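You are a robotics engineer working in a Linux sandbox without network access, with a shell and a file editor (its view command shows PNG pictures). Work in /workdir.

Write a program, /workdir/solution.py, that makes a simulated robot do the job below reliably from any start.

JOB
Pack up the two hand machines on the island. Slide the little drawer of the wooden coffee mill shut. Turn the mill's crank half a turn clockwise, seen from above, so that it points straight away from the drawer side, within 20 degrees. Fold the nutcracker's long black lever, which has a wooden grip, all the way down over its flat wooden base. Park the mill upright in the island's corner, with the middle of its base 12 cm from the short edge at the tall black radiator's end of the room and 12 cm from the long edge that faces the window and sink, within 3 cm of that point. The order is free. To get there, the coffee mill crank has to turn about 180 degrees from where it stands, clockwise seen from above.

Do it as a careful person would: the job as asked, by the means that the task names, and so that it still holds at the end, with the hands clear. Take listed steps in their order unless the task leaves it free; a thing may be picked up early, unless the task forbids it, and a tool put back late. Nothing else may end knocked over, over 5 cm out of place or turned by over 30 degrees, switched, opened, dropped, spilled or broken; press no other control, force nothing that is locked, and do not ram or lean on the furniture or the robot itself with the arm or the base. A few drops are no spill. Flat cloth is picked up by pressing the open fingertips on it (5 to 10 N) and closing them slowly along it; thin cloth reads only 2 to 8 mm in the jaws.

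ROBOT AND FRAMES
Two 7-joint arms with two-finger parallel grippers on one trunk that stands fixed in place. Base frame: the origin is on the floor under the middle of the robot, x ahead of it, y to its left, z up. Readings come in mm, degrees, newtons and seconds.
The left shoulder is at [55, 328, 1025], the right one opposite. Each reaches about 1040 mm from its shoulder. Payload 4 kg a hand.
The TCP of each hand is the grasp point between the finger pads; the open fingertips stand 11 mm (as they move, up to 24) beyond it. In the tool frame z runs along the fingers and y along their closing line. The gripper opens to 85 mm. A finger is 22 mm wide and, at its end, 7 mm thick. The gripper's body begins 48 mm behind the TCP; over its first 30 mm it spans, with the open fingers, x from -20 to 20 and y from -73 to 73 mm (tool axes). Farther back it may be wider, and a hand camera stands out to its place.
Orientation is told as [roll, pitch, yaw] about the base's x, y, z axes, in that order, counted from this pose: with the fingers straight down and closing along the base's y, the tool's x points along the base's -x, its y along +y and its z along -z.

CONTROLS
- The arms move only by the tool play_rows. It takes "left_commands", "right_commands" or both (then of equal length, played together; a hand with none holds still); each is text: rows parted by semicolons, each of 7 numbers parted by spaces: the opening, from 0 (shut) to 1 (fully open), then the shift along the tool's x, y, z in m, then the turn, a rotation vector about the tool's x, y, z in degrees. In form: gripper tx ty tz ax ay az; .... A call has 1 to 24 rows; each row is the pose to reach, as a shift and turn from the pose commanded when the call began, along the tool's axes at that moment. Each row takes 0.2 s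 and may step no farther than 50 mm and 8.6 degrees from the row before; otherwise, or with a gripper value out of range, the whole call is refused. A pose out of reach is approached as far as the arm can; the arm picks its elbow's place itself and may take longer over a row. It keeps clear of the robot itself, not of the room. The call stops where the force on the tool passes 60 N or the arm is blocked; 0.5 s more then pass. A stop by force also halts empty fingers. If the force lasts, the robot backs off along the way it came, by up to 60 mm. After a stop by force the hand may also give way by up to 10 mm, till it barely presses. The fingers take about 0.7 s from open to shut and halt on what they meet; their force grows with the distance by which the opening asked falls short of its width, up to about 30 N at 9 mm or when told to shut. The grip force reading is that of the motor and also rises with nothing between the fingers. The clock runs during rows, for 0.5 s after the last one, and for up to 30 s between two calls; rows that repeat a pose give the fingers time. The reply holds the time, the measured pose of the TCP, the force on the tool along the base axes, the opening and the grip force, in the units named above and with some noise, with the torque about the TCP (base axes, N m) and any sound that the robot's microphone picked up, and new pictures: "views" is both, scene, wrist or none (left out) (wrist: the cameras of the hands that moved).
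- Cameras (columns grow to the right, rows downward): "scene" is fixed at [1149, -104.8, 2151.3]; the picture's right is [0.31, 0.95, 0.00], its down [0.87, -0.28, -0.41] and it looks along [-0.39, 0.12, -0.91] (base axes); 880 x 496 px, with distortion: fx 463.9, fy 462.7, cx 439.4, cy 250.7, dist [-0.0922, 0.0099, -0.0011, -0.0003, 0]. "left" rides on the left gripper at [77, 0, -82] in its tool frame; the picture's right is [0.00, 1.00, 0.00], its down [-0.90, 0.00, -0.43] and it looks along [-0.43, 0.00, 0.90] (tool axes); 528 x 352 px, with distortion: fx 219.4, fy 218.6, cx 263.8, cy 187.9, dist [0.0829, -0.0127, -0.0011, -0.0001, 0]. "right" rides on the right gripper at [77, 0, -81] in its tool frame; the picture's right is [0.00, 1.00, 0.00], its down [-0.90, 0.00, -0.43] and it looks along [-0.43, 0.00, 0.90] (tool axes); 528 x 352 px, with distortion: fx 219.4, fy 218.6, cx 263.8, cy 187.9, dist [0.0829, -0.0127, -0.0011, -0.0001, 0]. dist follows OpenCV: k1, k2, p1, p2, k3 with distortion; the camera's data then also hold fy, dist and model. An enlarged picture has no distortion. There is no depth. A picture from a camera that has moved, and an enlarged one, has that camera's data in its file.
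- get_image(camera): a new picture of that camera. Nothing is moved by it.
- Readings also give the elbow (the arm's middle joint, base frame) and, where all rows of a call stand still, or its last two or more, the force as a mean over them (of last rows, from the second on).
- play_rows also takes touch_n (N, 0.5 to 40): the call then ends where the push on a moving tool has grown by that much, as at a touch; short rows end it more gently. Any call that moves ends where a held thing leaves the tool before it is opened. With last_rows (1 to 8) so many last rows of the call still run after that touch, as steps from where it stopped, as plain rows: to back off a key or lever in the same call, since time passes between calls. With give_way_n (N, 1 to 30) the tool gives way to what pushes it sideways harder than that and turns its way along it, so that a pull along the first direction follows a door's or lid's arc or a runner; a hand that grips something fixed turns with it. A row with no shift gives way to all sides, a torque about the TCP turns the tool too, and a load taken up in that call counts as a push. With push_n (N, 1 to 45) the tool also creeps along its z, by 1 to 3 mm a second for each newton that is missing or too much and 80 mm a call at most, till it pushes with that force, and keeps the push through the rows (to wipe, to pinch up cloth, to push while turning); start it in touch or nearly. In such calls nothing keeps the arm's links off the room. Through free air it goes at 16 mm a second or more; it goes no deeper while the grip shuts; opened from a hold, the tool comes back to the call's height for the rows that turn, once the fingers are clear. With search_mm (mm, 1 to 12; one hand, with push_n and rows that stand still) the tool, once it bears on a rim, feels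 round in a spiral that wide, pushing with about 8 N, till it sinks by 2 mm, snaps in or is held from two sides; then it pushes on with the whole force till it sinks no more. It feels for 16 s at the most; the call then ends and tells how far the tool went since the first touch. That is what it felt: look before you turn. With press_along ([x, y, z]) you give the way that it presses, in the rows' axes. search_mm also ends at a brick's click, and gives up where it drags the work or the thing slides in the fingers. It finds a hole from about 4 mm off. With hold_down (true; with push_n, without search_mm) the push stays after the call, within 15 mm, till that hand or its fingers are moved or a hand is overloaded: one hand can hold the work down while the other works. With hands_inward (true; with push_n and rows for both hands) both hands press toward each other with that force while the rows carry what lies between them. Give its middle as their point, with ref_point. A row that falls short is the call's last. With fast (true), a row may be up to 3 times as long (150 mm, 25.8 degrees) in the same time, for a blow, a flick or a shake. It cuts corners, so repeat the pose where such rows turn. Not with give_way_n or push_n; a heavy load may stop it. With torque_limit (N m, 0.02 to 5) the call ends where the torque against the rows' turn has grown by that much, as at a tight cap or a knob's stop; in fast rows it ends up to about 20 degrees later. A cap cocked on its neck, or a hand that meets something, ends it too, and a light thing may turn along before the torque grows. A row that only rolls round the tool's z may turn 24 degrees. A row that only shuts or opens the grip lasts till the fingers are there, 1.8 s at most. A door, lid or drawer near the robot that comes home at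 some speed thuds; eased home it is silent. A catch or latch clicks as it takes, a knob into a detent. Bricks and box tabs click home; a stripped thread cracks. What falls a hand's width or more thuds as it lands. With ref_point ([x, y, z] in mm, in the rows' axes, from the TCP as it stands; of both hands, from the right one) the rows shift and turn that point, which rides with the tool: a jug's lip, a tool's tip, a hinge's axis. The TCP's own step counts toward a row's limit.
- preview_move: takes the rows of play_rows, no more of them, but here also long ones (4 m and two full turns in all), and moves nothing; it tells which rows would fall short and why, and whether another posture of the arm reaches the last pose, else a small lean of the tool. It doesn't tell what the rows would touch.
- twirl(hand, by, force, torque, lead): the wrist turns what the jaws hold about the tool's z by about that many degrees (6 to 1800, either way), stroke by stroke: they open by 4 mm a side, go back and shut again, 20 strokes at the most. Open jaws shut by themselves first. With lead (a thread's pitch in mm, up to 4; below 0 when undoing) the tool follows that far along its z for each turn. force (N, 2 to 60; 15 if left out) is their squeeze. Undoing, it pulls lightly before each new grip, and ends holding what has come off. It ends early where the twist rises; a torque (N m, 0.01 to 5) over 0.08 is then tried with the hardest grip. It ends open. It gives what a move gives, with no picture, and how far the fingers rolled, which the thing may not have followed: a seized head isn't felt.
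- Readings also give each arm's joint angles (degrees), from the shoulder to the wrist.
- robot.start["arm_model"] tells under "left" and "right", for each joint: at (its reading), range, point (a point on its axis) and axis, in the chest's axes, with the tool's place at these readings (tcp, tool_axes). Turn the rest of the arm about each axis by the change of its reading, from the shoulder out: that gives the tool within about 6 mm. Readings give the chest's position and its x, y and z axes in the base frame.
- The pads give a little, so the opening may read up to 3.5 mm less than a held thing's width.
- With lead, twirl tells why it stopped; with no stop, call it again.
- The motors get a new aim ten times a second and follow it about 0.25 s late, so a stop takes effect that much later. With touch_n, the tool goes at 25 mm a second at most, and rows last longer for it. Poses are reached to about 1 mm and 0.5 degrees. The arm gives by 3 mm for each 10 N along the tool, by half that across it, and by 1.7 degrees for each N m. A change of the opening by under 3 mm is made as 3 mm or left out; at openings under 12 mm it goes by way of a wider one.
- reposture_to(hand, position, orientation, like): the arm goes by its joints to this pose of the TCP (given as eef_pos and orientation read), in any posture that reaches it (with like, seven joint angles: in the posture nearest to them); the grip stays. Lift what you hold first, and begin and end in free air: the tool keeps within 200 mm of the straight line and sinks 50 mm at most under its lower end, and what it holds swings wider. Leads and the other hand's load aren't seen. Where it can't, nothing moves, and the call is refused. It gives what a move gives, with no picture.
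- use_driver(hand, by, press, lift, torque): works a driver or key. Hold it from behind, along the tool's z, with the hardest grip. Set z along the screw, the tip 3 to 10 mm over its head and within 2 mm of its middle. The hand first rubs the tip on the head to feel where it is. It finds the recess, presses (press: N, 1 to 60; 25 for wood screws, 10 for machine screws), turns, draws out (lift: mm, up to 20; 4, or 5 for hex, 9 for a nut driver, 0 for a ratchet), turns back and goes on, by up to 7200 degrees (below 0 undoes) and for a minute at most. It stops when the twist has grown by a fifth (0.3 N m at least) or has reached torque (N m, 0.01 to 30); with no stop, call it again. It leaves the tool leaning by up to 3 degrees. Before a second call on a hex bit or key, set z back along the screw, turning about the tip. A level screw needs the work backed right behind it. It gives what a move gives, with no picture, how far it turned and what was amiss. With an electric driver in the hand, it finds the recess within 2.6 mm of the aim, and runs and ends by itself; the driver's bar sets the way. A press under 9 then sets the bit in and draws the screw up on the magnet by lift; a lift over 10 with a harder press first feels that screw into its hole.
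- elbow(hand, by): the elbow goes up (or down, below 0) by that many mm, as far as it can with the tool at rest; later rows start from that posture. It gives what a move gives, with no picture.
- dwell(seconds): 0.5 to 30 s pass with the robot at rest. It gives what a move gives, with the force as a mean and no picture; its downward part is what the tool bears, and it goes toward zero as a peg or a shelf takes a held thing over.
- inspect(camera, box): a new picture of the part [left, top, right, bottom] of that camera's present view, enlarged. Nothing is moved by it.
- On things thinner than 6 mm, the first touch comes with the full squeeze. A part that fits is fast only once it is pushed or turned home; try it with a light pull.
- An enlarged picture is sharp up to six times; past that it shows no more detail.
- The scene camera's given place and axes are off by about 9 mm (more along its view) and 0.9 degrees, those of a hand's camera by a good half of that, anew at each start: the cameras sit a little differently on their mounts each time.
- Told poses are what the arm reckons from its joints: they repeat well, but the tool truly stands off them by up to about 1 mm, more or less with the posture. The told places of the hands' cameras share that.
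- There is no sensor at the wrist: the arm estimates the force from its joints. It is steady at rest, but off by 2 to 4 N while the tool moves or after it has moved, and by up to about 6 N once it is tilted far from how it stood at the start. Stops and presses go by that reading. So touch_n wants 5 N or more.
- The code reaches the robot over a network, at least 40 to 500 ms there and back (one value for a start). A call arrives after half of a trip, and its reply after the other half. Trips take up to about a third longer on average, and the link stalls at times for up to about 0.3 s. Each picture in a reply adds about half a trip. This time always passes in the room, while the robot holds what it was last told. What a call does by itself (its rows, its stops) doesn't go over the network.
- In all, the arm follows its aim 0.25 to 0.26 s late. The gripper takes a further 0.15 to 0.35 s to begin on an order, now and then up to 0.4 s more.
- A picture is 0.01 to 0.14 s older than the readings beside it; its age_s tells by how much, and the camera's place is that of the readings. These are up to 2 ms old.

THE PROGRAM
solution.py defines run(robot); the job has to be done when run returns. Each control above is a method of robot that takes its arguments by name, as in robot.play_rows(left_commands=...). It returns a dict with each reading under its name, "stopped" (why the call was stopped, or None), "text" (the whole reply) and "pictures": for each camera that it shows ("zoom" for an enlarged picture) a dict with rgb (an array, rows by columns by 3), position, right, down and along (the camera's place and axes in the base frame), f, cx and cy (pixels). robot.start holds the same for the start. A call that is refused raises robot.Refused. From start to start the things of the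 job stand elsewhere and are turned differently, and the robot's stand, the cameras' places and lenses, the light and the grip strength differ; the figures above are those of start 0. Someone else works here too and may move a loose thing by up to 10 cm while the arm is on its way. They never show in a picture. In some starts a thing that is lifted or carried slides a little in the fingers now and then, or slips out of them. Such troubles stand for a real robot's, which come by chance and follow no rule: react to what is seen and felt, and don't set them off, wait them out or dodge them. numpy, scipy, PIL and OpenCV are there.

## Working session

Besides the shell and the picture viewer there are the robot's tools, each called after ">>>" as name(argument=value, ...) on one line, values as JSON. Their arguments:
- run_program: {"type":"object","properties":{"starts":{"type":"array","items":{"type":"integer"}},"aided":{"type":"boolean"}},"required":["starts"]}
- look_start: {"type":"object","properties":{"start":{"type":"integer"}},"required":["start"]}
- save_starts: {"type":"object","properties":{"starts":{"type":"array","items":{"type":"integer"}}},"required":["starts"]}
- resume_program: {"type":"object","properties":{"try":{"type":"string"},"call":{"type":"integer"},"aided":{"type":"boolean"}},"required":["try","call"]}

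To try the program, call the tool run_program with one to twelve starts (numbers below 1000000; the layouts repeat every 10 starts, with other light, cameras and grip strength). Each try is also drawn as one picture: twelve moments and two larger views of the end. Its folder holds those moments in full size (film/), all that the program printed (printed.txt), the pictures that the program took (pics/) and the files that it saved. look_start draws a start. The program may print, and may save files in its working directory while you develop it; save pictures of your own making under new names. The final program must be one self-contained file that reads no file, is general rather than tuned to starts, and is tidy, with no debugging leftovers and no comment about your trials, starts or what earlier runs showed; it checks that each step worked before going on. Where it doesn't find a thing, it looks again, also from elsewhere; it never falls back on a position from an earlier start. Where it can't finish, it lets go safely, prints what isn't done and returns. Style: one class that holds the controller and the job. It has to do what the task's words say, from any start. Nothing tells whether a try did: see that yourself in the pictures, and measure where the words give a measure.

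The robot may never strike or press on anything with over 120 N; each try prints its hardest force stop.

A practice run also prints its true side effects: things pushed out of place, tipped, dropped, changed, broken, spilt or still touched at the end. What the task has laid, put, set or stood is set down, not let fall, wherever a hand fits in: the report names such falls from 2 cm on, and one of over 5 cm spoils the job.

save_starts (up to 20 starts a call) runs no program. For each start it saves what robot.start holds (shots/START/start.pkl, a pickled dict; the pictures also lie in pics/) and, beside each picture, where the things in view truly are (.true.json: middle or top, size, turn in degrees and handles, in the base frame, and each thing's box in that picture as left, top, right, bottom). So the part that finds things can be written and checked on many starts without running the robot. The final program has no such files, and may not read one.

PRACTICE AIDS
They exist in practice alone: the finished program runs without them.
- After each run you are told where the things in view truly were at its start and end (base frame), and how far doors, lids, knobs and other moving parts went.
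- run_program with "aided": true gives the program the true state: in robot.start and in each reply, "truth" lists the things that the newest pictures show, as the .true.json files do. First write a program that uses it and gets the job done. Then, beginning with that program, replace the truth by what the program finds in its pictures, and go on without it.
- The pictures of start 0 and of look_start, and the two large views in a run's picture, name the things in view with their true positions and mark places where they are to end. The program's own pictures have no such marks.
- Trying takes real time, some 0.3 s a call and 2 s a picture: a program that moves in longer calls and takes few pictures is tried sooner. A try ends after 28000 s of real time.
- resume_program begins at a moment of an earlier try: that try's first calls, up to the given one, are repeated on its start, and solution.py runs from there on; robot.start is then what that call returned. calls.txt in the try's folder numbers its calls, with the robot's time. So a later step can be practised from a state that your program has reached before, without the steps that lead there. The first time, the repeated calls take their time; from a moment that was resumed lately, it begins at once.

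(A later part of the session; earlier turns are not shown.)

View /workdir/pics/z.png

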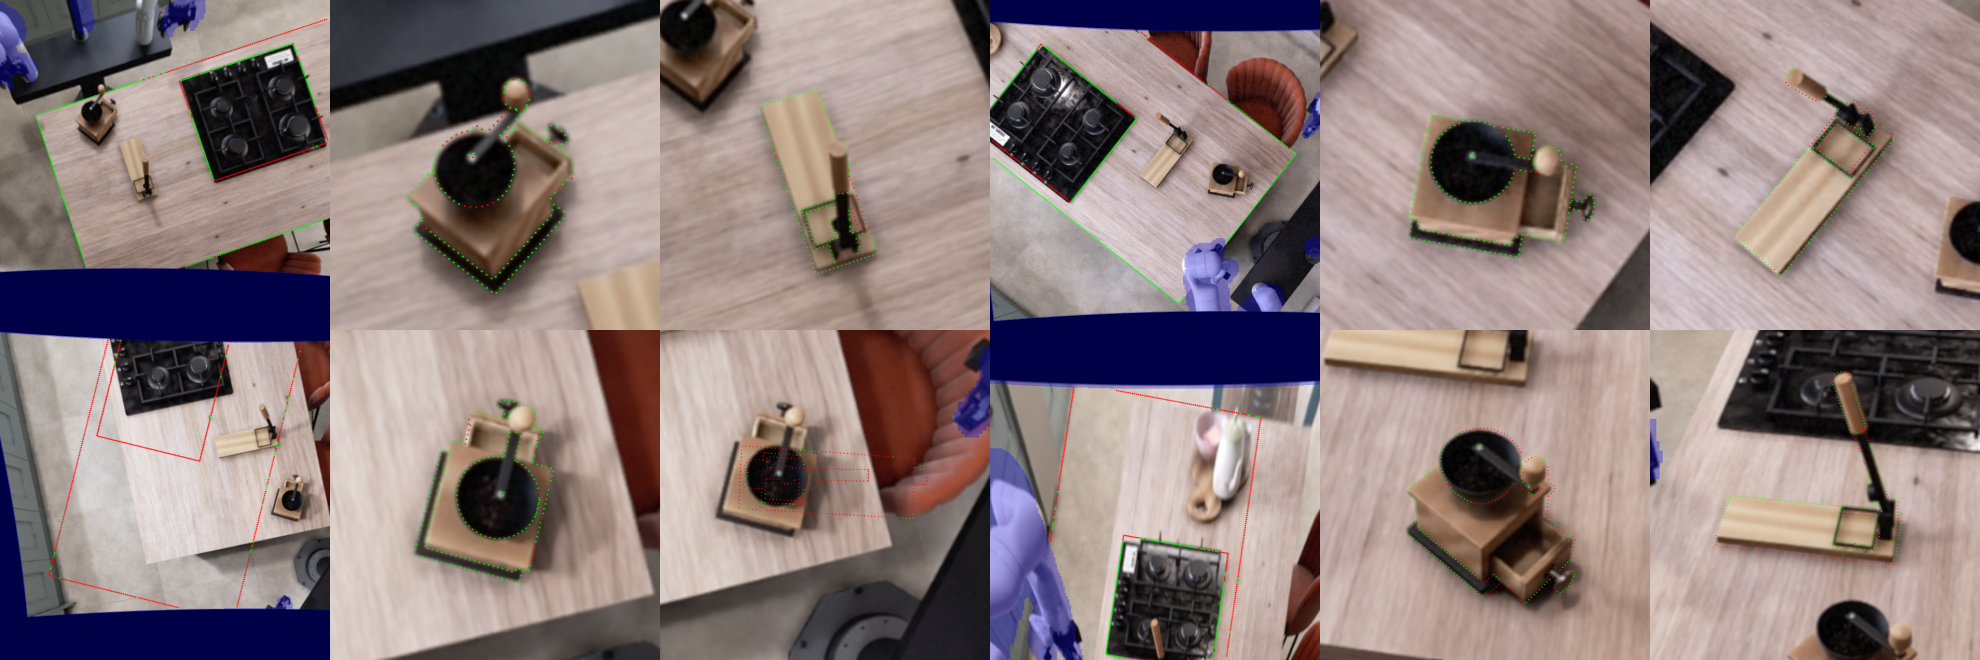

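```bash
cd /workdir; ls -la . dev runs; cat dev/p1_head.py
```

```text
.:
total 48
drwxr-xr-x  7 agent agent 4096 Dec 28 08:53 .
drwxr-xr-x 22 root  root  4096 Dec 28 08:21 ..
-rw-r--r--  1 agent agent  519 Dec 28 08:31 crop.py
drwxr-xr-x  2 agent agent 4096 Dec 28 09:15 dev
-rw-r--r--  1 agent agent 1038 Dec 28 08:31 lay.py
drwxr-xr-x  2 agent agent 4096 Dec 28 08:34 pics
drwxr-xr-x 11 agent agent 4096 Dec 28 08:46 runs
drwxr-xr-x 62 agent agent 4096 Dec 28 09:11 shots
-rw-r--r--  1 agent agent 6069 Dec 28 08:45 solution.py
drwxr-xr-x  3 agent agent 4096 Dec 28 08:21 start0

dev:
total 80
drwxr-xr-x 2 agent agent  4096 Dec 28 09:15 .
drwxr-xr-x 7 agent agent  4096 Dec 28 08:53 ..
-rw-r--r-- 1 agent agent   982 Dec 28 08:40 e1.py
-rw-r--r-- 1 agent agent  2145 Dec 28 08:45 e2.py
-rw-r--r-- 1 agent agent  3164 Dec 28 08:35 fitgeo.py
-rw-r--r-- 1 agent agent   423 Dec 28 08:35 geo.pkl
-rw-r--r-- 1 agent agent   610 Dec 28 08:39 kin.py
-rw-r--r-- 1 agent agent  3924 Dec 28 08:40 lib0.py
-rw-r--r-- 1 agent agent  4942 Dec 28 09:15 p1_head.py
-rw-r--r-- 1 agent agent 23215 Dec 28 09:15 p2_vision.py
-rw-r--r-- 1 agent agent  3066 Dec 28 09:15 p3_motion.py
-rw-r--r-- 1 agent agent  1056 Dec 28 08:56 rect.py
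-rw-r--r-- 1 agent agent   878 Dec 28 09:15 t1.py
-rw-r--r-- 1 agent agent  1867 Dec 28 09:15 tv.py

runs:
total 44
drwxr-xr-x 11 agent agent 4096 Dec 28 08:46 .
drwxr-xr-x  7 agent agent 4096 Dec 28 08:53 ..
drwxr-xr-x  3 agent agent 4096 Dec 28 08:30 002_start1
drwxr-xr-x  4 agent agent 4096 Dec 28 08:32 003_start13
drwxr-xr-x  4 agent agent 4096 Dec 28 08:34 004_start0
drwxr-xr-x  4 agent agent 4096 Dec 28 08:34 004_start13
drwxr-xr-x  4 agent agent 4096 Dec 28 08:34 004_start23
drwxr-xr-x  4 agent agent 4096 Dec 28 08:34 004_start6
drwxr-xr-x  4 agent agent 4096 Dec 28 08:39 005_start0
drwxr-xr-x  4 agent agent 4096 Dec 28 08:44 006_start0
drwxr-xr-x  4 agent agent 4096 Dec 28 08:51 007_start0
"""Packs up the coffee mill and the nutcracker on the kitchen island.

Solid models of the island and of both machines are matched to the pictures. One
Kalman filter holds their places together with the mounting errors of the cameras.
Every step is planned from that estimate, looked at again from close by, done with
a force guard, and then measured. Lengths are in mm, angles in degrees.
"""
from types import SimpleNamespace

import cv2
import numpy as np
from scipy.spatial import ConvexHull
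from scipy.spatial.transform import Rotation

UP = np.array([0.0, 0.0, 1.0])
SIDE = {'left': 1, 'right': -1}
TABLE, DARK, WOOD, BRIGHT = range(4)


def unit(v):
    return v / np.linalg.norm(v, axis=-1, keepdims=True)


def heading(angle):
    """Level unit vectors at these angles from the x axis."""
    a = np.radians(angle)
    return np.stack([np.cos(a), np.sin(a), np.zeros_like(a)], -1)


def turn(axis, angle):
    """Rotation matrices about unit axes; both arguments broadcast."""
    k = np.cross(np.eye(3), np.asarray(axis, float)[..., None, :])
    a = np.radians(angle)[..., None, None]
    return np.eye(3) + np.sin(a) * k + (1 - np.cos(a)) * (k @ k)


def apply(matrix, vector):
    return (matrix @ vector[..., None])[..., 0]


def wrap(angle):
    return (angle + 180) % 360 - 180


def solid(link, shade, corners, **shape):
    planes = np.unique(ConvexHull(corners).equations.round(5), axis=0)
    return SimpleNamespace(link=link, shade=shade, corners=corners, planes=planes, **shape)


def box(link, shade, xs, ys, zs):
    corners = np.array([[x, y, z] for x in xs for y in ys for z in zs], float)
    return solid(link, shade, corners, axis=None, middle=corners.mean(0), half=np.ptp(corners, axis=0) / 2)


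def lathe(link, shade, axis, origin, *profile):
    """A body of revolution, from (distance along the axis, radius) pairs."""
    count = 32 if max(r for _, r in profile) > 20 else 16
    ring = np.roll(heading(np.arange(count) * 360.0 / count), axis + 1, axis=1)
    corners = np.vstack([ring * r + np.eye(3)[axis] * h + origin for h, r in profile])
    return solid(link, shade, corners, axis=axis, middle=np.array(origin, float), profile=np.array(profile, float))


# Each thing stands on the origin of its frame. The mill's x points out of its drawer side,
# the nutcracker's along its base, the island's from the parking corner toward the hob.
BODY, CRANK, DRAWER, LEVER = 'body', 'crank', 'drawer', 'lever'
MODELS = {
    'mill': [
        box(BODY, DARK, (-65, 65), (-65, 65), (0, 10)),
        box(DRAWER, WOOD, (-30, 55), (-40, 40), (13, 52)),
        box(DRAWER, WOOD, (55, 61), (-43, 43), (11, 55)),
        lathe(DRAWER, DARK, 0, (0, 0, 36), (61, 5), (78, 5)),
        lathe(DRAWER, DARK, 0, (0, 0, 36), (78, 10), (82, 15), (86, 14), (89, 6)),
        box(BODY, WOOD, (-55, 55), (-55, 55), (10, 86)),
        box(BODY, WOOD, (-60, 60), (-60, 60), (86, 94)),
        lathe(BODY, DARK, 2, (0, 0, 0), (94, 18), (108, 31), (125, 40), (149, 45)),
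        box(CRANK, DARK, (-6, 84), (-6, 6), (166, 171)),
        lathe(CRANK, BRIGHT, 2, (0, 0, 0), (171, 3), (171.5, 3)),
        lathe(CRANK, WOOD, 2, (78, 0, 0), (171, 5), (188, 5)),
        lathe(CRANK, WOOD, 2, (78, 0, 0), (188, 14), (208, 12), (214, 5))],
    'nutcracker': [
        box(BODY, WOOD, (-16, 274), (-50, 50), (0, 18)),
        box(BODY, DARK, (18, 23), (-40, 40), (18, 24)),
        box(BODY, DARK, (79, 84), (-40, 40), (18, 24)),
        box(BODY, DARK, (18, 84), (-40, -35), (18, 24)),
        box(BODY, DARK, (18, 84), (35, 40), (18, 24)),
        box(BODY, DARK, (-12, 12), (-18, -9), (18, 75)),
        box(BODY, DARK, (-12, 12), (9, 18), (18, 75)),
        lathe(LEVER, DARK, 2, (50, 0, 0), (-18, 14), (-6, 14)),
        box(LEVER, DARK, (-10, 178), (-8, 8), (-6, 6)),
        lathe(LEVER, WOOD, 0, (0, 0, 0), (178, 12), (268, 12))],
    'island': [
        box(BODY, TABLE, (0, 2000), (-920, 0), (-35, 0)),
        box(BODY, DARK, (712, 1292), (-575, -65), (0, 6))]}
MIDDLE = {'mill': (10, 0, 100), 'nutcracker': (120, 0, 70), 'island': (500, -460, 0)}
EXTENT = {'mill': 170, 'nutcracker': 240, 'island': 800}
HOB = box(BODY, DARK, (712, 1292), (-575, -65), (0, 60))
ISLAND_HEIGHT = 910.0
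PARKING_SPOT = np.array([120.0, -120.0, 0.0])
HUB = np.array([2.0, 0.0, 165.0])
CRANK_KNOB = np.array([78.0, 0.0, 202.0])
DRAWER_KNOB = np.array([89.0, 0.0, 36.0])
LEVER_PIVOT = np.array([0.0, 0.0, 58.0])
LEVER_GRIP = np.array([228.0, 0.0, 0.0])

# The estimate: each camera's shift and turn, the island's height, and for each thing x, y, yaw
# and its joints (crank clockwise from the drawer side, drawer opening; lever above level).
SLOTS = {'scene': slice(0, 6), 'left': slice(6, 12), 'right': slice(12, 18), 'top': 18,
         'mill': slice(19, 24), 'nutcracker': slice(24, 28), 'island': slice(28, 31)}
CRANK_AT, DRAWER_AT, LEVER_AT = 22, 23, 27
UNSURE = 40.0

TOOL_AT_REST = np.diag([-1.0, 1.0, -1.0])
FULL_OPENING = 85.0
POST_AHEAD = 0.0
```

```bash
cd /workdir; cat dev/p2_vision.py; cat dev/p3_motion.py
```

```text
class PackUp:
    """The controller and the job."""

    def __init__(self, robot):
        self.robot = robot
        self.reading = robot.start
        self.state = np.zeros(31)
        self.state[[SLOTS['top'], DRAWER_AT, LEVER_AT]] = ISLAND_HEIGHT, 50, 75
        spread = [7, 7, 12, 0.7, 0.7, 0.7] + [4, 4, 4, 0.4, 0.4, 0.4] * 2 + [2] + [UNSURE] * 12
        self.covariance = np.diag(np.square(spread))
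        self.known = set()
        self.set_up_arms()

    # ---------------------------------------------------------------- models

    @staticmethod
    def frames(thing, state):
        """Rotation and origin of each link of a thing, in the base frame."""
        x, y, yaw, *joints = state[SLOTS[thing]]
        axes, origin = turn(UP, yaw), np.array([x, y, state[SLOTS['top']]])
        links = {BODY: (axes, origin)}
        if thing == 'mill':
            links[CRANK] = turn(UP, yaw - joints[0]), origin
            links[DRAWER] = axes, origin + axes[:, 0] * joints[1]
        elif thing == 'nutcracker':
            links[LEVER] = axes @ turn([0, -1, 0], joints[0]), origin + LEVER_PIVOT
        return links

    def point(self, thing, local, link=BODY, state=None):
        axes, origin = self.frames(thing, self.state if state is None else state)[link]
        return origin + np.asarray(local, float) @ axes.T

    def over_island(self, points, margin=0.0):
        axes, origin = self.frames('island', self.state)[BODY]
        slab = MODELS['island'][0]
        return np.all(np.abs((points - origin) @ axes - slab.middle)[..., :2] < slab.half[:2] - margin, -1)

    def loosen(self, thing, spread):
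        """Admits that a thing may have moved by about this much."""
        index = np.arange(len(self.state))[SLOTS[thing]]
        self.covariance[index, index] += np.square(spread)

    # ---------------------------------------------------------------- pictures

    @staticmethod
    def pixels(picture, points):
        """Where points of the base frame lie in a picture, and whether they do."""
        local = (points - picture['position']) @ np.array([picture[k] for k in ('right', 'down', 'along')]).T
        depth = np.maximum(local[..., 2], 1e-3)
        x, y = np.clip(local[..., 0] / depth, -1.6, 1.6), np.clip(local[..., 1] / depth, -1.6, 1.6)
        k1, k2, p1, p2, k3 = picture.get('dist', np.zeros(5))
        r2 = x * x + y * y
        gain = 1 + r2 * (k1 + r2 * (k2 + r2 * k3))
        column = picture['cx'] + picture['f'] * (x * gain + 2 * p1 * x * y + p2 * (r2 + 2 * x * x))
        row = picture['cy'] + picture.get('fy', picture['f']) * (y * gain + 2 * p2 * x * y + p1 * (r2 + 2 * y * y))
        height, width = picture['rgb'].shape[:2]
        inside = (local[..., 2] > 0) & (r2 < 2.5) & (column > 1) & (column < width - 2) & (row > 1) & (row < height - 2)
        return column.astype(np.float32), row.astype(np.float32), inside

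    def make_view(self, camera, picture, target, extent, grain, plumb=False):
        """Redraws a picture round a target, grain mm to a pixel, facing it or straight down."""
        origin = np.array(picture['position'], float)
        mount = np.array([picture[k] for k in ('right', 'down', 'along')], float)
        along = -UP if plumb else unit(target - origin)
        right = unit(np.cross(mount[1], along))
        axes = np.array([right, np.cross(along, right), along])
        local = axes @ (target - origin)
        size = 12 * int(extent / grain / 6)
        view = SimpleNamespace(camera=camera, origin=origin, mount=mount, axes=axes, grain=grain, size=size,
                               f=local[2] / grain, centre=size / 2 - local[:2] / grain, range=local[2])
        grid = np.stack(np.meshgrid(np.arange(size), np.arange(size)), -1)
        column, row, inside = self.pixels(picture, origin + 100 * self.rays(view, grid)[1])
        source = picture['rgb'].astype(np.float32)
        source = cv2.GaussianBlur(source, (0, 0), max(0.5, 0.5 * picture['f'] / view.f))
        view.rgb = cv2.remap(source, column, row, cv2.INTER_LINEAR)
        eye, rays = self.rays(view, grid[1::3, 1::3], self.state[SLOTS[camera]])
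        hidden = cv2.dilate(self.behind_robot(camera, eye, rays).astype(np.uint8), np.ones((3, 3)))
        view.free = inside & (np.kron(hidden, np.ones((3, 3))) == 0)
        view.ground = eye + rays * ((self.state[SLOTS['top']] - eye[2]) / np.minimum(rays[..., 2:], -1e-3))
        self.weigh_colours(view)
        return view

    def behind_robot(self, camera, eye, rays):
        """Which of these lines of sight meet an arm, a hand or the robot's post."""
        hidden = np.zeros(rays.shape[:-1], bool)
        for centres, radii in [self.body_now(hand, camera != hand) for hand in SIDE] + [self.post]:
            offset = centres - eye
            least = np.sqrt(np.maximum(np.sum(offset ** 2, -1) - radii ** 2, 1.0))
            hidden |= np.any(rays.astype(np.float32) @ offset.T.astype(np.float32) > least, -1)
        return hidden

    def weigh_colours(self, view):
        """Tells for each pixel how dark and how wooden it is, against the island's top."""
        usable = view.free[1::3, 1::3].copy()
        if 'island' in self.known:
            on_top = usable & self.over_island(view.ground, 15)
            usable = on_top if on_top.sum() > 200 else usable
        samples = view.rgb[1::3, 1::3][usable] if usable.any() else np.ones((1, 3))
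        samples = samples[samples.sum(1) >= np.percentile(samples.sum(1), 45)]
        blueness = samples[:, 2] / (samples.sum(1) + 1)
        top = np.median(samples[blueness >= np.percentile(blueness, 30)], 0) + 1
        red, green, blue = np.moveaxis(view.rgb / top, -1, 0).astype(np.float32)
        view.light = (red + green + blue) / 3
        view.warm = cv2.GaussianBlur(np.log((red + green + 0.16) / (2 * blue + 0.16)), (0, 0), 0.7)
        view.ruddy = np.log((red + 0.08) / (green + 0.08))
        wood = np.clip((view.warm - 0.13) / 0.1, -0.7, 1) - np.clip((view.ruddy - 0.45) / 0.1, 0, 1.7)
        dark = np.clip((0.45 - view.light) / 0.2, -1, 1) - 0.7 * np.clip(wood, 0, 1)
        view.votes = np.dstack([dark, wood, -0.7 * np.clip(np.maximum(dark, wood), 0, 1)]) * view.free[..., None]

    @staticmethod
    def eye(view, error):
        """The view's place and axes, given a mounting error of its camera."""
        if error is None:
            return view.origin, view.axes
        twist = Rotation.from_rotvec(error[3:] @ view.mount, degrees=True).as_matrix()
        return view.origin + error[:3] @ view.mount, view.axes @ twist.T

    def rays(self, view, spots, error=None):
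        origin, axes = self.eye(view, error)
        return origin, unit(((spots - view.centre) / view.f) @ axes[:2] + axes[2])

    def projector(self, view, error):
        origin, axes = self.eye(view, error)

        def project(points):
            local = (points - origin) @ axes.T
            return view.centre + view.f * local[..., :2] / np.maximum(local[..., 2:], 10.0)
        return project

    # ---------------------------------------------------------------- coarse matching

    def silhouette(self, view, thing, state, shrink):
        """Draws where a thing would be dark, wooden and bordered by bare top."""
        project, links = self.projector(view, state[SLOTS[view.camera]]), self.frames(thing, state)
        size = view.size // shrink
        shades = np.zeros((size, size), np.uint8)
        for part in MODELS[thing]:
            axes, origin = links[part.link]
            spots = (project(part.corners @ axes.T + origin) + 0.5) / shrink - 0.5
            cv2.fillConvexPoly(shades, cv2.convexHull((spots * 8).astype(np.int32)), part.shade, shift=3)
        width = 2 * round(12 / view.grain / shrink) + 1
        border = cv2.dilate(shades, np.ones((width, width))).astype(bool) & (shades == 0)
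        return np.dstack([shades == DARK, shades == WOOD, border]).astype(np.float32)

    @staticmethod
    def shrunk(image, shrink):
        return cv2.resize(image.astype(np.float32), None, fx=1 / shrink, fy=1 / shrink, interpolation=cv2.INTER_AREA)

    def search(self, view, thing, state, offsets, reach, yaws, shrink):
        """The best state within reach of any offset, at any of the changes of yaw."""
        pad = int(reach / view.grain / shrink) + 1
        votes = np.pad(self.shrunk(view.votes, shrink), ((pad, pad), (pad, pad), (0, 0)))
        first, error = SLOTS[thing].start, state[SLOTS[view.camera]]
        middle = self.point(thing, MIDDLE[thing], state=state)
        best_score, best = -np.inf, state
        for offset in offsets:
            for yaw in yaws:
                trial = state.copy()
                trial[first + 2] += yaw
                trial[first:first + 2] += (middle - self.point(thing, MIDDLE[thing], state=trial))[:2] + offset
                shape = self.silhouette(view, thing, trial, shrink)
                left, top, width, height = cv2.boundingRect(shape.any(-1).astype(np.uint8))
                if width * height == 0:
                    continue
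                scores = cv2.matchTemplate(votes[top:top + height + 2 * pad, left:left + width + 2 * pad],
                                           shape[top:top + height, left:left + width], cv2.TM_CCORR)
                _, score, _, peak = cv2.minMaxLoc(scores)
                if score > best_score:
                    anchor = self.point(thing, MIDDLE[thing], state=trial)
                    spot = self.projector(view, error)(anchor) + (np.array(peak) - pad) * shrink
                    eye, ray = self.rays(view, spot, error)
                    shift = (eye + ray * (anchor[2] - eye[2]) / min(ray[2], -0.05) - anchor)[:2]
                    trial[first:first + 2] += shift * min(1.0, 1.5 * reach / (np.linalg.norm(shift) + 1e-6))
                    best_score, best = score, trial
        return best

    def read_joints(self, view, thing, state):
        """Tries all settings of a thing's joints; what is hidden keeps its setting."""
        votes = self.shrunk(view.votes, 2)
        habit = 120 / (2 * view.grain) ** 2

        def best(state, index, values, quarters=(0,)):
            trials, scores = [], []
            for quarter in quarters:
                for value in values:
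                    trial = state.copy()
                    trial[index] = value
                    if quarter:
                        trial[[SLOTS[thing].start + 2, CRANK_AT]] += quarter
                    change = min(abs(wrap(value - self.state[index])) / 15, 1.0) + abs(quarter) / 90
                    trials.append(trial)
                    scores.append(np.sum(self.silhouette(view, thing, trial, 2)[..., :2] * votes[..., :2]) - habit * change)
            return trials[int(np.argmax(scores))]

        if thing == 'nutcracker':
            return best(state, LEVER_AT, np.arange(0, 78, 3.0))
        state = best(state, CRANK_AT, state[CRANK_AT] + np.arange(0, 360, 5.0))
        state = best(state, DRAWER_AT, np.arange(0, 71, 5.0), (0, 90, -90, 180))
        state[CRANK_AT] = wrap(state[CRANK_AT] - 90) + 90
        return state

    # ---------------------------------------------------------------- fine matching

    def shade_seen(self, view, thing, state, spots):
        """The shade of the model's nearest part at these spots of a view, or -1."""
        eye, rays = self.rays(view, spots, state[SLOTS[view.camera]])
        links = self.frames(thing, state)
        nearest, shade = np.full(len(spots), np.inf), np.full(len(spots), -1)
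        for part in MODELS[thing]:
            axes, origin = links[part.link]
            slope = rays @ axes @ part.planes[:, :3].T
            height = part.planes[:, :3] @ ((eye - origin) @ axes) + part.planes[:, 3]
            reach = -height / np.where(np.abs(slope) < 1e-9, 1e-9, slope)
            enter, leave = np.where(slope < 0, reach, 0).max(1), np.where(slope >= 0, reach, np.inf).min(1)
            hit = (enter < leave) & (enter < nearest)
            nearest[hit], shade[hit] = enter[hit], part.shade
        return shade

    def outline(self, view, thing, state):
        """Points on the model's edges that part two shades and are in plain sight."""
        project, links = self.projector(view, state[SLOTS[view.camera]]), self.frames(thing, state)
        rows = []
        for number, part in enumerate(MODELS[thing]):
            axes, origin = links[part.link]
            spots = project(part.corners @ axes.T + origin)
            ring = cv2.convexHull(spots.astype(np.float32), returnPoints=False).ravel()
            ring = np.append(ring, ring[0])
            sides = np.diff(spots[ring], axis=0)
            run = np.append(0, np.cumsum(np.linalg.norm(sides, axis=1)))
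            marks = np.arange(1.5, run[-1], max(3.0, run[-1] / 600))
            local = np.stack([np.interp(marks, run, part.corners[ring, k]) for k in range(3)], -1)
            tangent = unit(sides[np.searchsorted(run, marks) - 1])
            rows.append(np.column_stack([local, project(local @ axes.T + origin), tangent[:, 1], -tangent[:, 0],
                                         np.full(len(marks), number)]))
        rows = np.vstack(rows)
        rows = rows[np.all((rows[:, 3:5] > 4) & (rows[:, 3:5] < view.size - 5), 1)]
        spots, normals, parts = rows[:, 3:5], rows[:, 5:7], rows[:, 7].astype(int)
        inner = np.array([part.shade for part in MODELS[thing]])[parts]
        outer = self.shade_seen(view, thing, state, spots + 0.5 * normals)
        keep = (self.shade_seen(view, thing, state, spots - 0.5 * normals) == inner) & (outer != inner)
        keep &= self.shade_seen(view, thing, state, spots + 2 * normals) == outer
        for step in (-3, 3):
            column, row = np.round(spots + step * normals).astype(int).T
            keep &= view.free[row, column]
        return SimpleNamespace(local=rows[keep, :3], spots=spots[keep], normals=normals[keep], inner=inner[keep],
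                               outer=outer[keep], links=np.array([part.link for part in MODELS[thing]])[parts[keep]])

    @staticmethod
    def find_edges(view, outline, span):
        """For each outline point, how far out the matching edge lies, and how strong it is."""
        steps = np.arange(-span - 1, span + 1.1, 0.5)
        grid = (outline.spots[:, None] + steps[:, None] * outline.normals[:, None]).astype(np.float32)

        def slope(image):
            profile = cv2.remap(image, grid, None, cv2.INTER_LINEAR, borderMode=cv2.BORDER_REPLICATE)
            return (profile[:, 4:] - profile[:, :-4]) / 2

        light, warm = slope(np.sqrt(view.light + 0.1)) / 0.025, slope(view.warm) / 0.015
        inner, outer = outline.inner[:, None], outline.outer[:, None]
        strength = np.select([inner == DARK, outer == DARK, inner == WOOD],
                             [light, -light, np.where(warm < -0.5, np.hypot(warm, light), 0)],
                             np.hypot(light, slope(view.ruddy) / 0.012))
        steps = steps[2:-2]
        peak = np.clip(np.argmax(strength * (1 - 0.4 * (steps / span) ** 2), 1), 1, len(steps) - 2)
        before, at, after = (strength[np.arange(len(peak)), peak + k] for k in (-1, 0, 1))
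        return steps[peak] + 0.5 * np.clip((after - before) / np.maximum(2 * (2 * at - before - after), 1e-6), -1, 1), at

    def fit(self, view, thing, state):
        """Pulls the model onto the picture's edges; gives the state and what the picture says of it."""
        state, start = state.copy(), state.copy()
        own, lens = (np.arange(len(state))[SLOTS[name]] for name in (thing, view.camera))
        free = np.concatenate([own, lens])
        hold = np.concatenate([np.full(len(own), 12.0), np.sqrt(np.diag(self.covariance)[lens]) + [1, 1, 1, 0.1, 0.1, 0.1]])
        for span in (9, 7, 5, 4, 3, 3):
            outline = self.outline(view, thing, state)
            if len(outline.spots) < 40:
                return None
            offsets, strength = self.find_edges(view, outline, span)

            def across(trial):
                points = np.zeros_like(outline.local)
                for link, (axes, origin) in self.frames(thing, trial).items():
                    points[outline.links == link] = outline.local[outline.links == link] @ axes.T + origin
                spots = self.projector(view, trial[SLOTS[view.camera]])(points)
                return np.sum((spots - outline.spots) * outline.normals, 1)

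            slopes = np.zeros((len(offsets), len(state)))
            for index in [*free, SLOTS['top']]:
                slopes[:, index] = across(state + 0.05 * np.eye(len(state))[index]) / 0.05
            step = np.zeros(len(state))
            for _ in range(6):
                misfit = offsets - slopes @ step
                weights = np.clip(strength - 0.7, 0, 1) / (1 + (3.5 * misfit / span) ** 2) ** 2 / 2.5 ** 2
                weighted = slopes[:, free].T * weights
                step[free] = np.linalg.solve(weighted @ slopes[:, free] + np.diag(hold ** -2),
                                             weighted @ offsets + (start - state)[free] * hold ** -2)
            state += step
        agrees = (strength > 1) & (np.abs(misfit) < 1.5)
        return SimpleNamespace(state=state, view=view, information=(slopes.T * weights) @ slopes,
                               pull=slopes.T @ (weights * misfit), share=agrees.mean(), count=agrees.sum(),
                               seen={link: np.sum(agrees & (outline.links == link)) for link in set(outline.links)})

    def absorb(self, thing, fit):
        """Merges a fit into the estimate; a thing that stands elsewhere now starts afresh."""
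        size, lens = len(self.state), SLOTS[fit.view.camera]
        wobble = np.diag(np.square([0.7, 0.7, 0.7 + 0.004 * fit.view.range] + [0.04 if fit.view.camera == 'scene' else 0.2] * 3))
        leak = fit.information[:, lens] @ np.linalg.inv(fit.information[lens, lens] + np.linalg.inv(wobble))
        information, pull = fit.information - leak @ fit.information[lens], fit.pull - leak @ fit.pull[lens]

        def merge(prior, covariance):
            certainty = np.linalg.inv(covariance)
            after = np.linalg.inv(certainty + information)
            step = after @ (pull + certainty @ (prior - fit.state))
            drift = fit.state + step - prior
            return drift @ certainty @ drift + step @ information @ step - 2 * pull @ step, fit.state + step, after

        own = np.arange(size)[SLOTS[thing]]
        prior, covariance = self.state.copy(), self.covariance.copy()
        prior[own] = fit.state[own]
        covariance[own], covariance[:, own] = 0, 0
        covariance[own, own] = UNSURE ** 2
        afresh, steady = merge(prior, covariance), merge(self.state, self.covariance)
        moved = thing not in self.known or steady[0] > afresh[0] + 30
        _, self.state, self.covariance = afresh if moved else steady
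        self.known.add(thing)

    # ---------------------------------------------------------------- finding things

    def find_island(self, picture):
        """Finds the top by its hob and its edges; the parking corner is left of the way to the hob."""
        ahead = np.array(picture['along'])
        target = picture['position'] + ahead * (self.state[SLOTS['top']] - picture['position'][2]) / ahead[2]
        view = self.make_view('scene', picture, target, 1500, 5.0, plumb=True)
        free = self.shrunk(view.free, 2)
        dark = self.shrunk(np.clip((0.35 - view.light) / 0.15, -1, 1), 2)
        pale = self.shrunk(np.clip(1 - np.abs(view.light - 1.05) / 0.35, -1, 1)
                           + np.clip(1 - np.abs(view.ruddy - 0.01) / 0.04, -1, 1), 2) / 2
        votes = np.pad(np.dstack([dark * free, pale * free]), ((60, 60), (60, 60), (0, 0)))
        slab, hob = MODELS['island']
        centre = np.array([700.0, -460.0, 0.0])
        grid = np.stack(np.meshgrid(np.arange(-110, 111), np.arange(-110, 111)), -1) * 10.0 @ view.axes[:2]
        best_score, state = -np.inf, self.state.copy()
        for yaw in np.arange(0, 360, 4.0):
            local = grid @ turn(UP, yaw) + centre
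            beyond_top, beyond_hob = (np.max(np.abs(local - p.middle)[..., :2] - p.half[:2], -1) for p in (slab, hob))
            bare = (beyond_top < 0) & (beyond_hob > 0)
            shape = np.dstack([1.5 * (beyond_hob < 0) - 1.5 * (bare & (beyond_hob < 70)),
                               1.0 * bare - 1.5 * ((beyond_top > 0) & (beyond_top < 150))]) * (local[..., :1] < 1500)
            _, score, _, peak = cv2.minMaxLoc(cv2.matchTemplate(votes, shape.astype(np.float32), cv2.TM_CCORR))
            if score > best_score:
                eye, ray = self.rays(view, (np.array(peak) + 50) * 2 + 0.5, state[SLOTS['scene']])
                spot = eye + ray * (target[2] - eye[2]) / ray[2] - turn(UP, yaw) @ centre
                best_score, state[SLOTS['island']] = score, (spot[0], spot[1], yaw)
        fit = self.fit(view, 'island', state)
        if fit:
            middle = self.point('island', MIDDLE['island'], state=fit.state)
            fit = self.fit(self.make_view('scene', picture, middle, EXTENT['island'], 2.5, plumb=True), 'island', fit.state)
        if fit and fit.share > 0.6 and fit.count > 200:
            self.absorb('island', fit)
        return 'island' in self.known

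    def match(self, thing, camera, picture, state, reach, all_round=False):
        """Looks for a thing within reach of where a state puts it; gives the fit if it is good."""
        middle = self.point(thing, MIDDLE[thing], state=state)
        distance = np.linalg.norm(middle - picture['position'])
        grain = max(1.0, 0.8 * distance / picture['f'])
        view = self.make_view(camera, picture, middle, EXTENT[thing] + reach, grain)
        shrink = 3 if grain < 1.5 else 2
        if reach > 0:
            stride = min(reach, distance / 10)
            marks = np.arange(-round(reach / stride / 2), round(reach / stride / 2) + 0.5) * 2 * stride
            yaws = np.arange(-180, 180, 10.0) if all_round else np.arange(-30, 31, 10.0)
            state = self.search(view, thing, state, [(a, b) for a in marks for b in marks], stride, yaws, 2 * shrink)
        for _ in range(2):
            state = self.search(view, thing, state, [(0, 0)], 12, np.arange(-6, 7, 3.0), shrink)
            state = self.read_joints(view, thing, state)
        fit = self.fit(view, thing, state)
        return fit if fit and fit.share > 0.55 and fit.count * grain > 130 else None

    def spot_anywhere(self, thing, camera, picture):
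        """Searches a picture for a thing all over the island's end."""
        middle = self.point('island', (380, -460, MIDDLE[thing][2]))
        view = self.make_view(camera, picture, middle, 750, 3.0, plumb=True)
        view.votes *= np.kron(self.over_island(view.ground, -120), np.ones((3, 3)))[..., None]
        state = self.state.copy()
        state[SLOTS[thing].start:SLOTS[thing].start + 2] += (middle - self.point(thing, MIDDLE[thing]))[:2]
        offsets = self.point('island', [(u, v, 0) for u in (130, 380, 630) for v in (-130, -350, -570, -790)]) - middle
        state = self.search(view, thing, state, offsets[:, :2], 140, np.arange(0, 360, 10.0), 2)
        return self.match(thing, camera, picture, state, 20)

    # ---------------------------------------------------------------- the arms' shape

    def set_up_arms(self):
        chest = np.array(self.reading['chest position'], float)
        self.shoulder = {}
        for hand, arm in self.reading['arm_model'].items():
            joints = np.array(arm['point'], float)
            self.shoulder[hand] = chest + [*joints[0, :2], joints[1, 2]]
            self.upper_arm, self.forearm, self.hand_length = np.linalg.norm(
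                np.diff([joints[1], joints[3], joints[5], arm['tcp']], axis=0), axis=1)
        self.post = chest + np.outer(np.arange(-150, 1000, 40), UP) + [POST_AHEAD, 0, 0], np.full(29, 40.0)
        self.aim = {hand: self.pose(hand) for hand in SIDE}
        self.opening = {hand: FULL_OPENING for hand in SIDE}

    def pose(self, hand):
        attitude = Rotation.from_euler('xyz', self.reading[f'{hand}_orientation'], degrees=True)
        return np.array(self.reading[f'{hand}_eef_pos'], float), attitude.as_matrix() @ TOOL_AT_REST

    @staticmethod
    def hand_balls(gap, with_camera=True):
        """Balls (x, y, z, radius) that fill the hand, in the tool frame."""
        rise = np.sqrt(57.15 ** 2 - (gap / 2 - 4.9) ** 2) - 43
        inner, outer, knuckle = (gap / 2 + 8, rise - 34), (gap / 2 + 25, rise - 40), (60, -63 - 0.28 * gap)
        rods = [(x, (gap / 2 + 3.5, rise + 7.5), (gap / 2 + 3.5, rise - 24), 4, 6) for x in (-7.5, 0, 7.5)]
        rods += [(x, (gap / 2 + 10, rise - 10), inner, 6, 3) for x in (-4, 4)]
        rods += [(x, inner, (13, -77), 8, 5) for x in (-12, 12)]
        rods += [(0, inner, outer, 11, 2)] + [(x, outer, knuckle, 9, 4) for x in (-5, 5)]
        balls = [(x, side * y, z, radius) for x, start, end, radius, count in rods
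                 for y, z in np.linspace(start, end, count) for side in (-1, 1)]
        balls += [(0, y, -82, 22) for y in (-45, -22, 0, 22, 45)] + [(0, 0, -112, 42)]
        if with_camera:
            balls += [(0, 0, z, 47) for z in (-150, -190, -230, -270, -310)]
            balls += [(80, y, -97, 30) for y in (-12, 12)] + [(55, 0, -130, 30)]
        return np.array(balls, float)

    def body(self, hand, elbow, position, axes, gap, with_camera=True):
        """Centres and radii of balls that fill an arm and its hand, for any number of poses."""
        balls = self.hand_balls(gap, with_camera)
        wrist = position - self.hand_length * axes[..., 2]
        upper, fore = np.linspace(0, 1, 8)[:, None], np.linspace(0, 1, 7)[1:-1, None]
        centres = [position[..., None, :] + balls[:, :3] @ np.swapaxes(axes, -1, -2),
                   self.shoulder[hand] * (1 - upper) + elbow[..., None, :] * upper,
                   elbow[..., None, :] * (1 - fore) + wrist[..., None, :] * fore]
        return np.concatenate(centres, -2), np.append(balls[:, 3], np.full(13, 58.0))

    def body_now(self, hand, with_camera=True):
        return self.body(hand, np.array(self.reading[f'{hand}_elbow'], float), *self.pose(hand),
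                         max(0.0, self.reading[f'{hand}_finger_gap']), with_camera)
```

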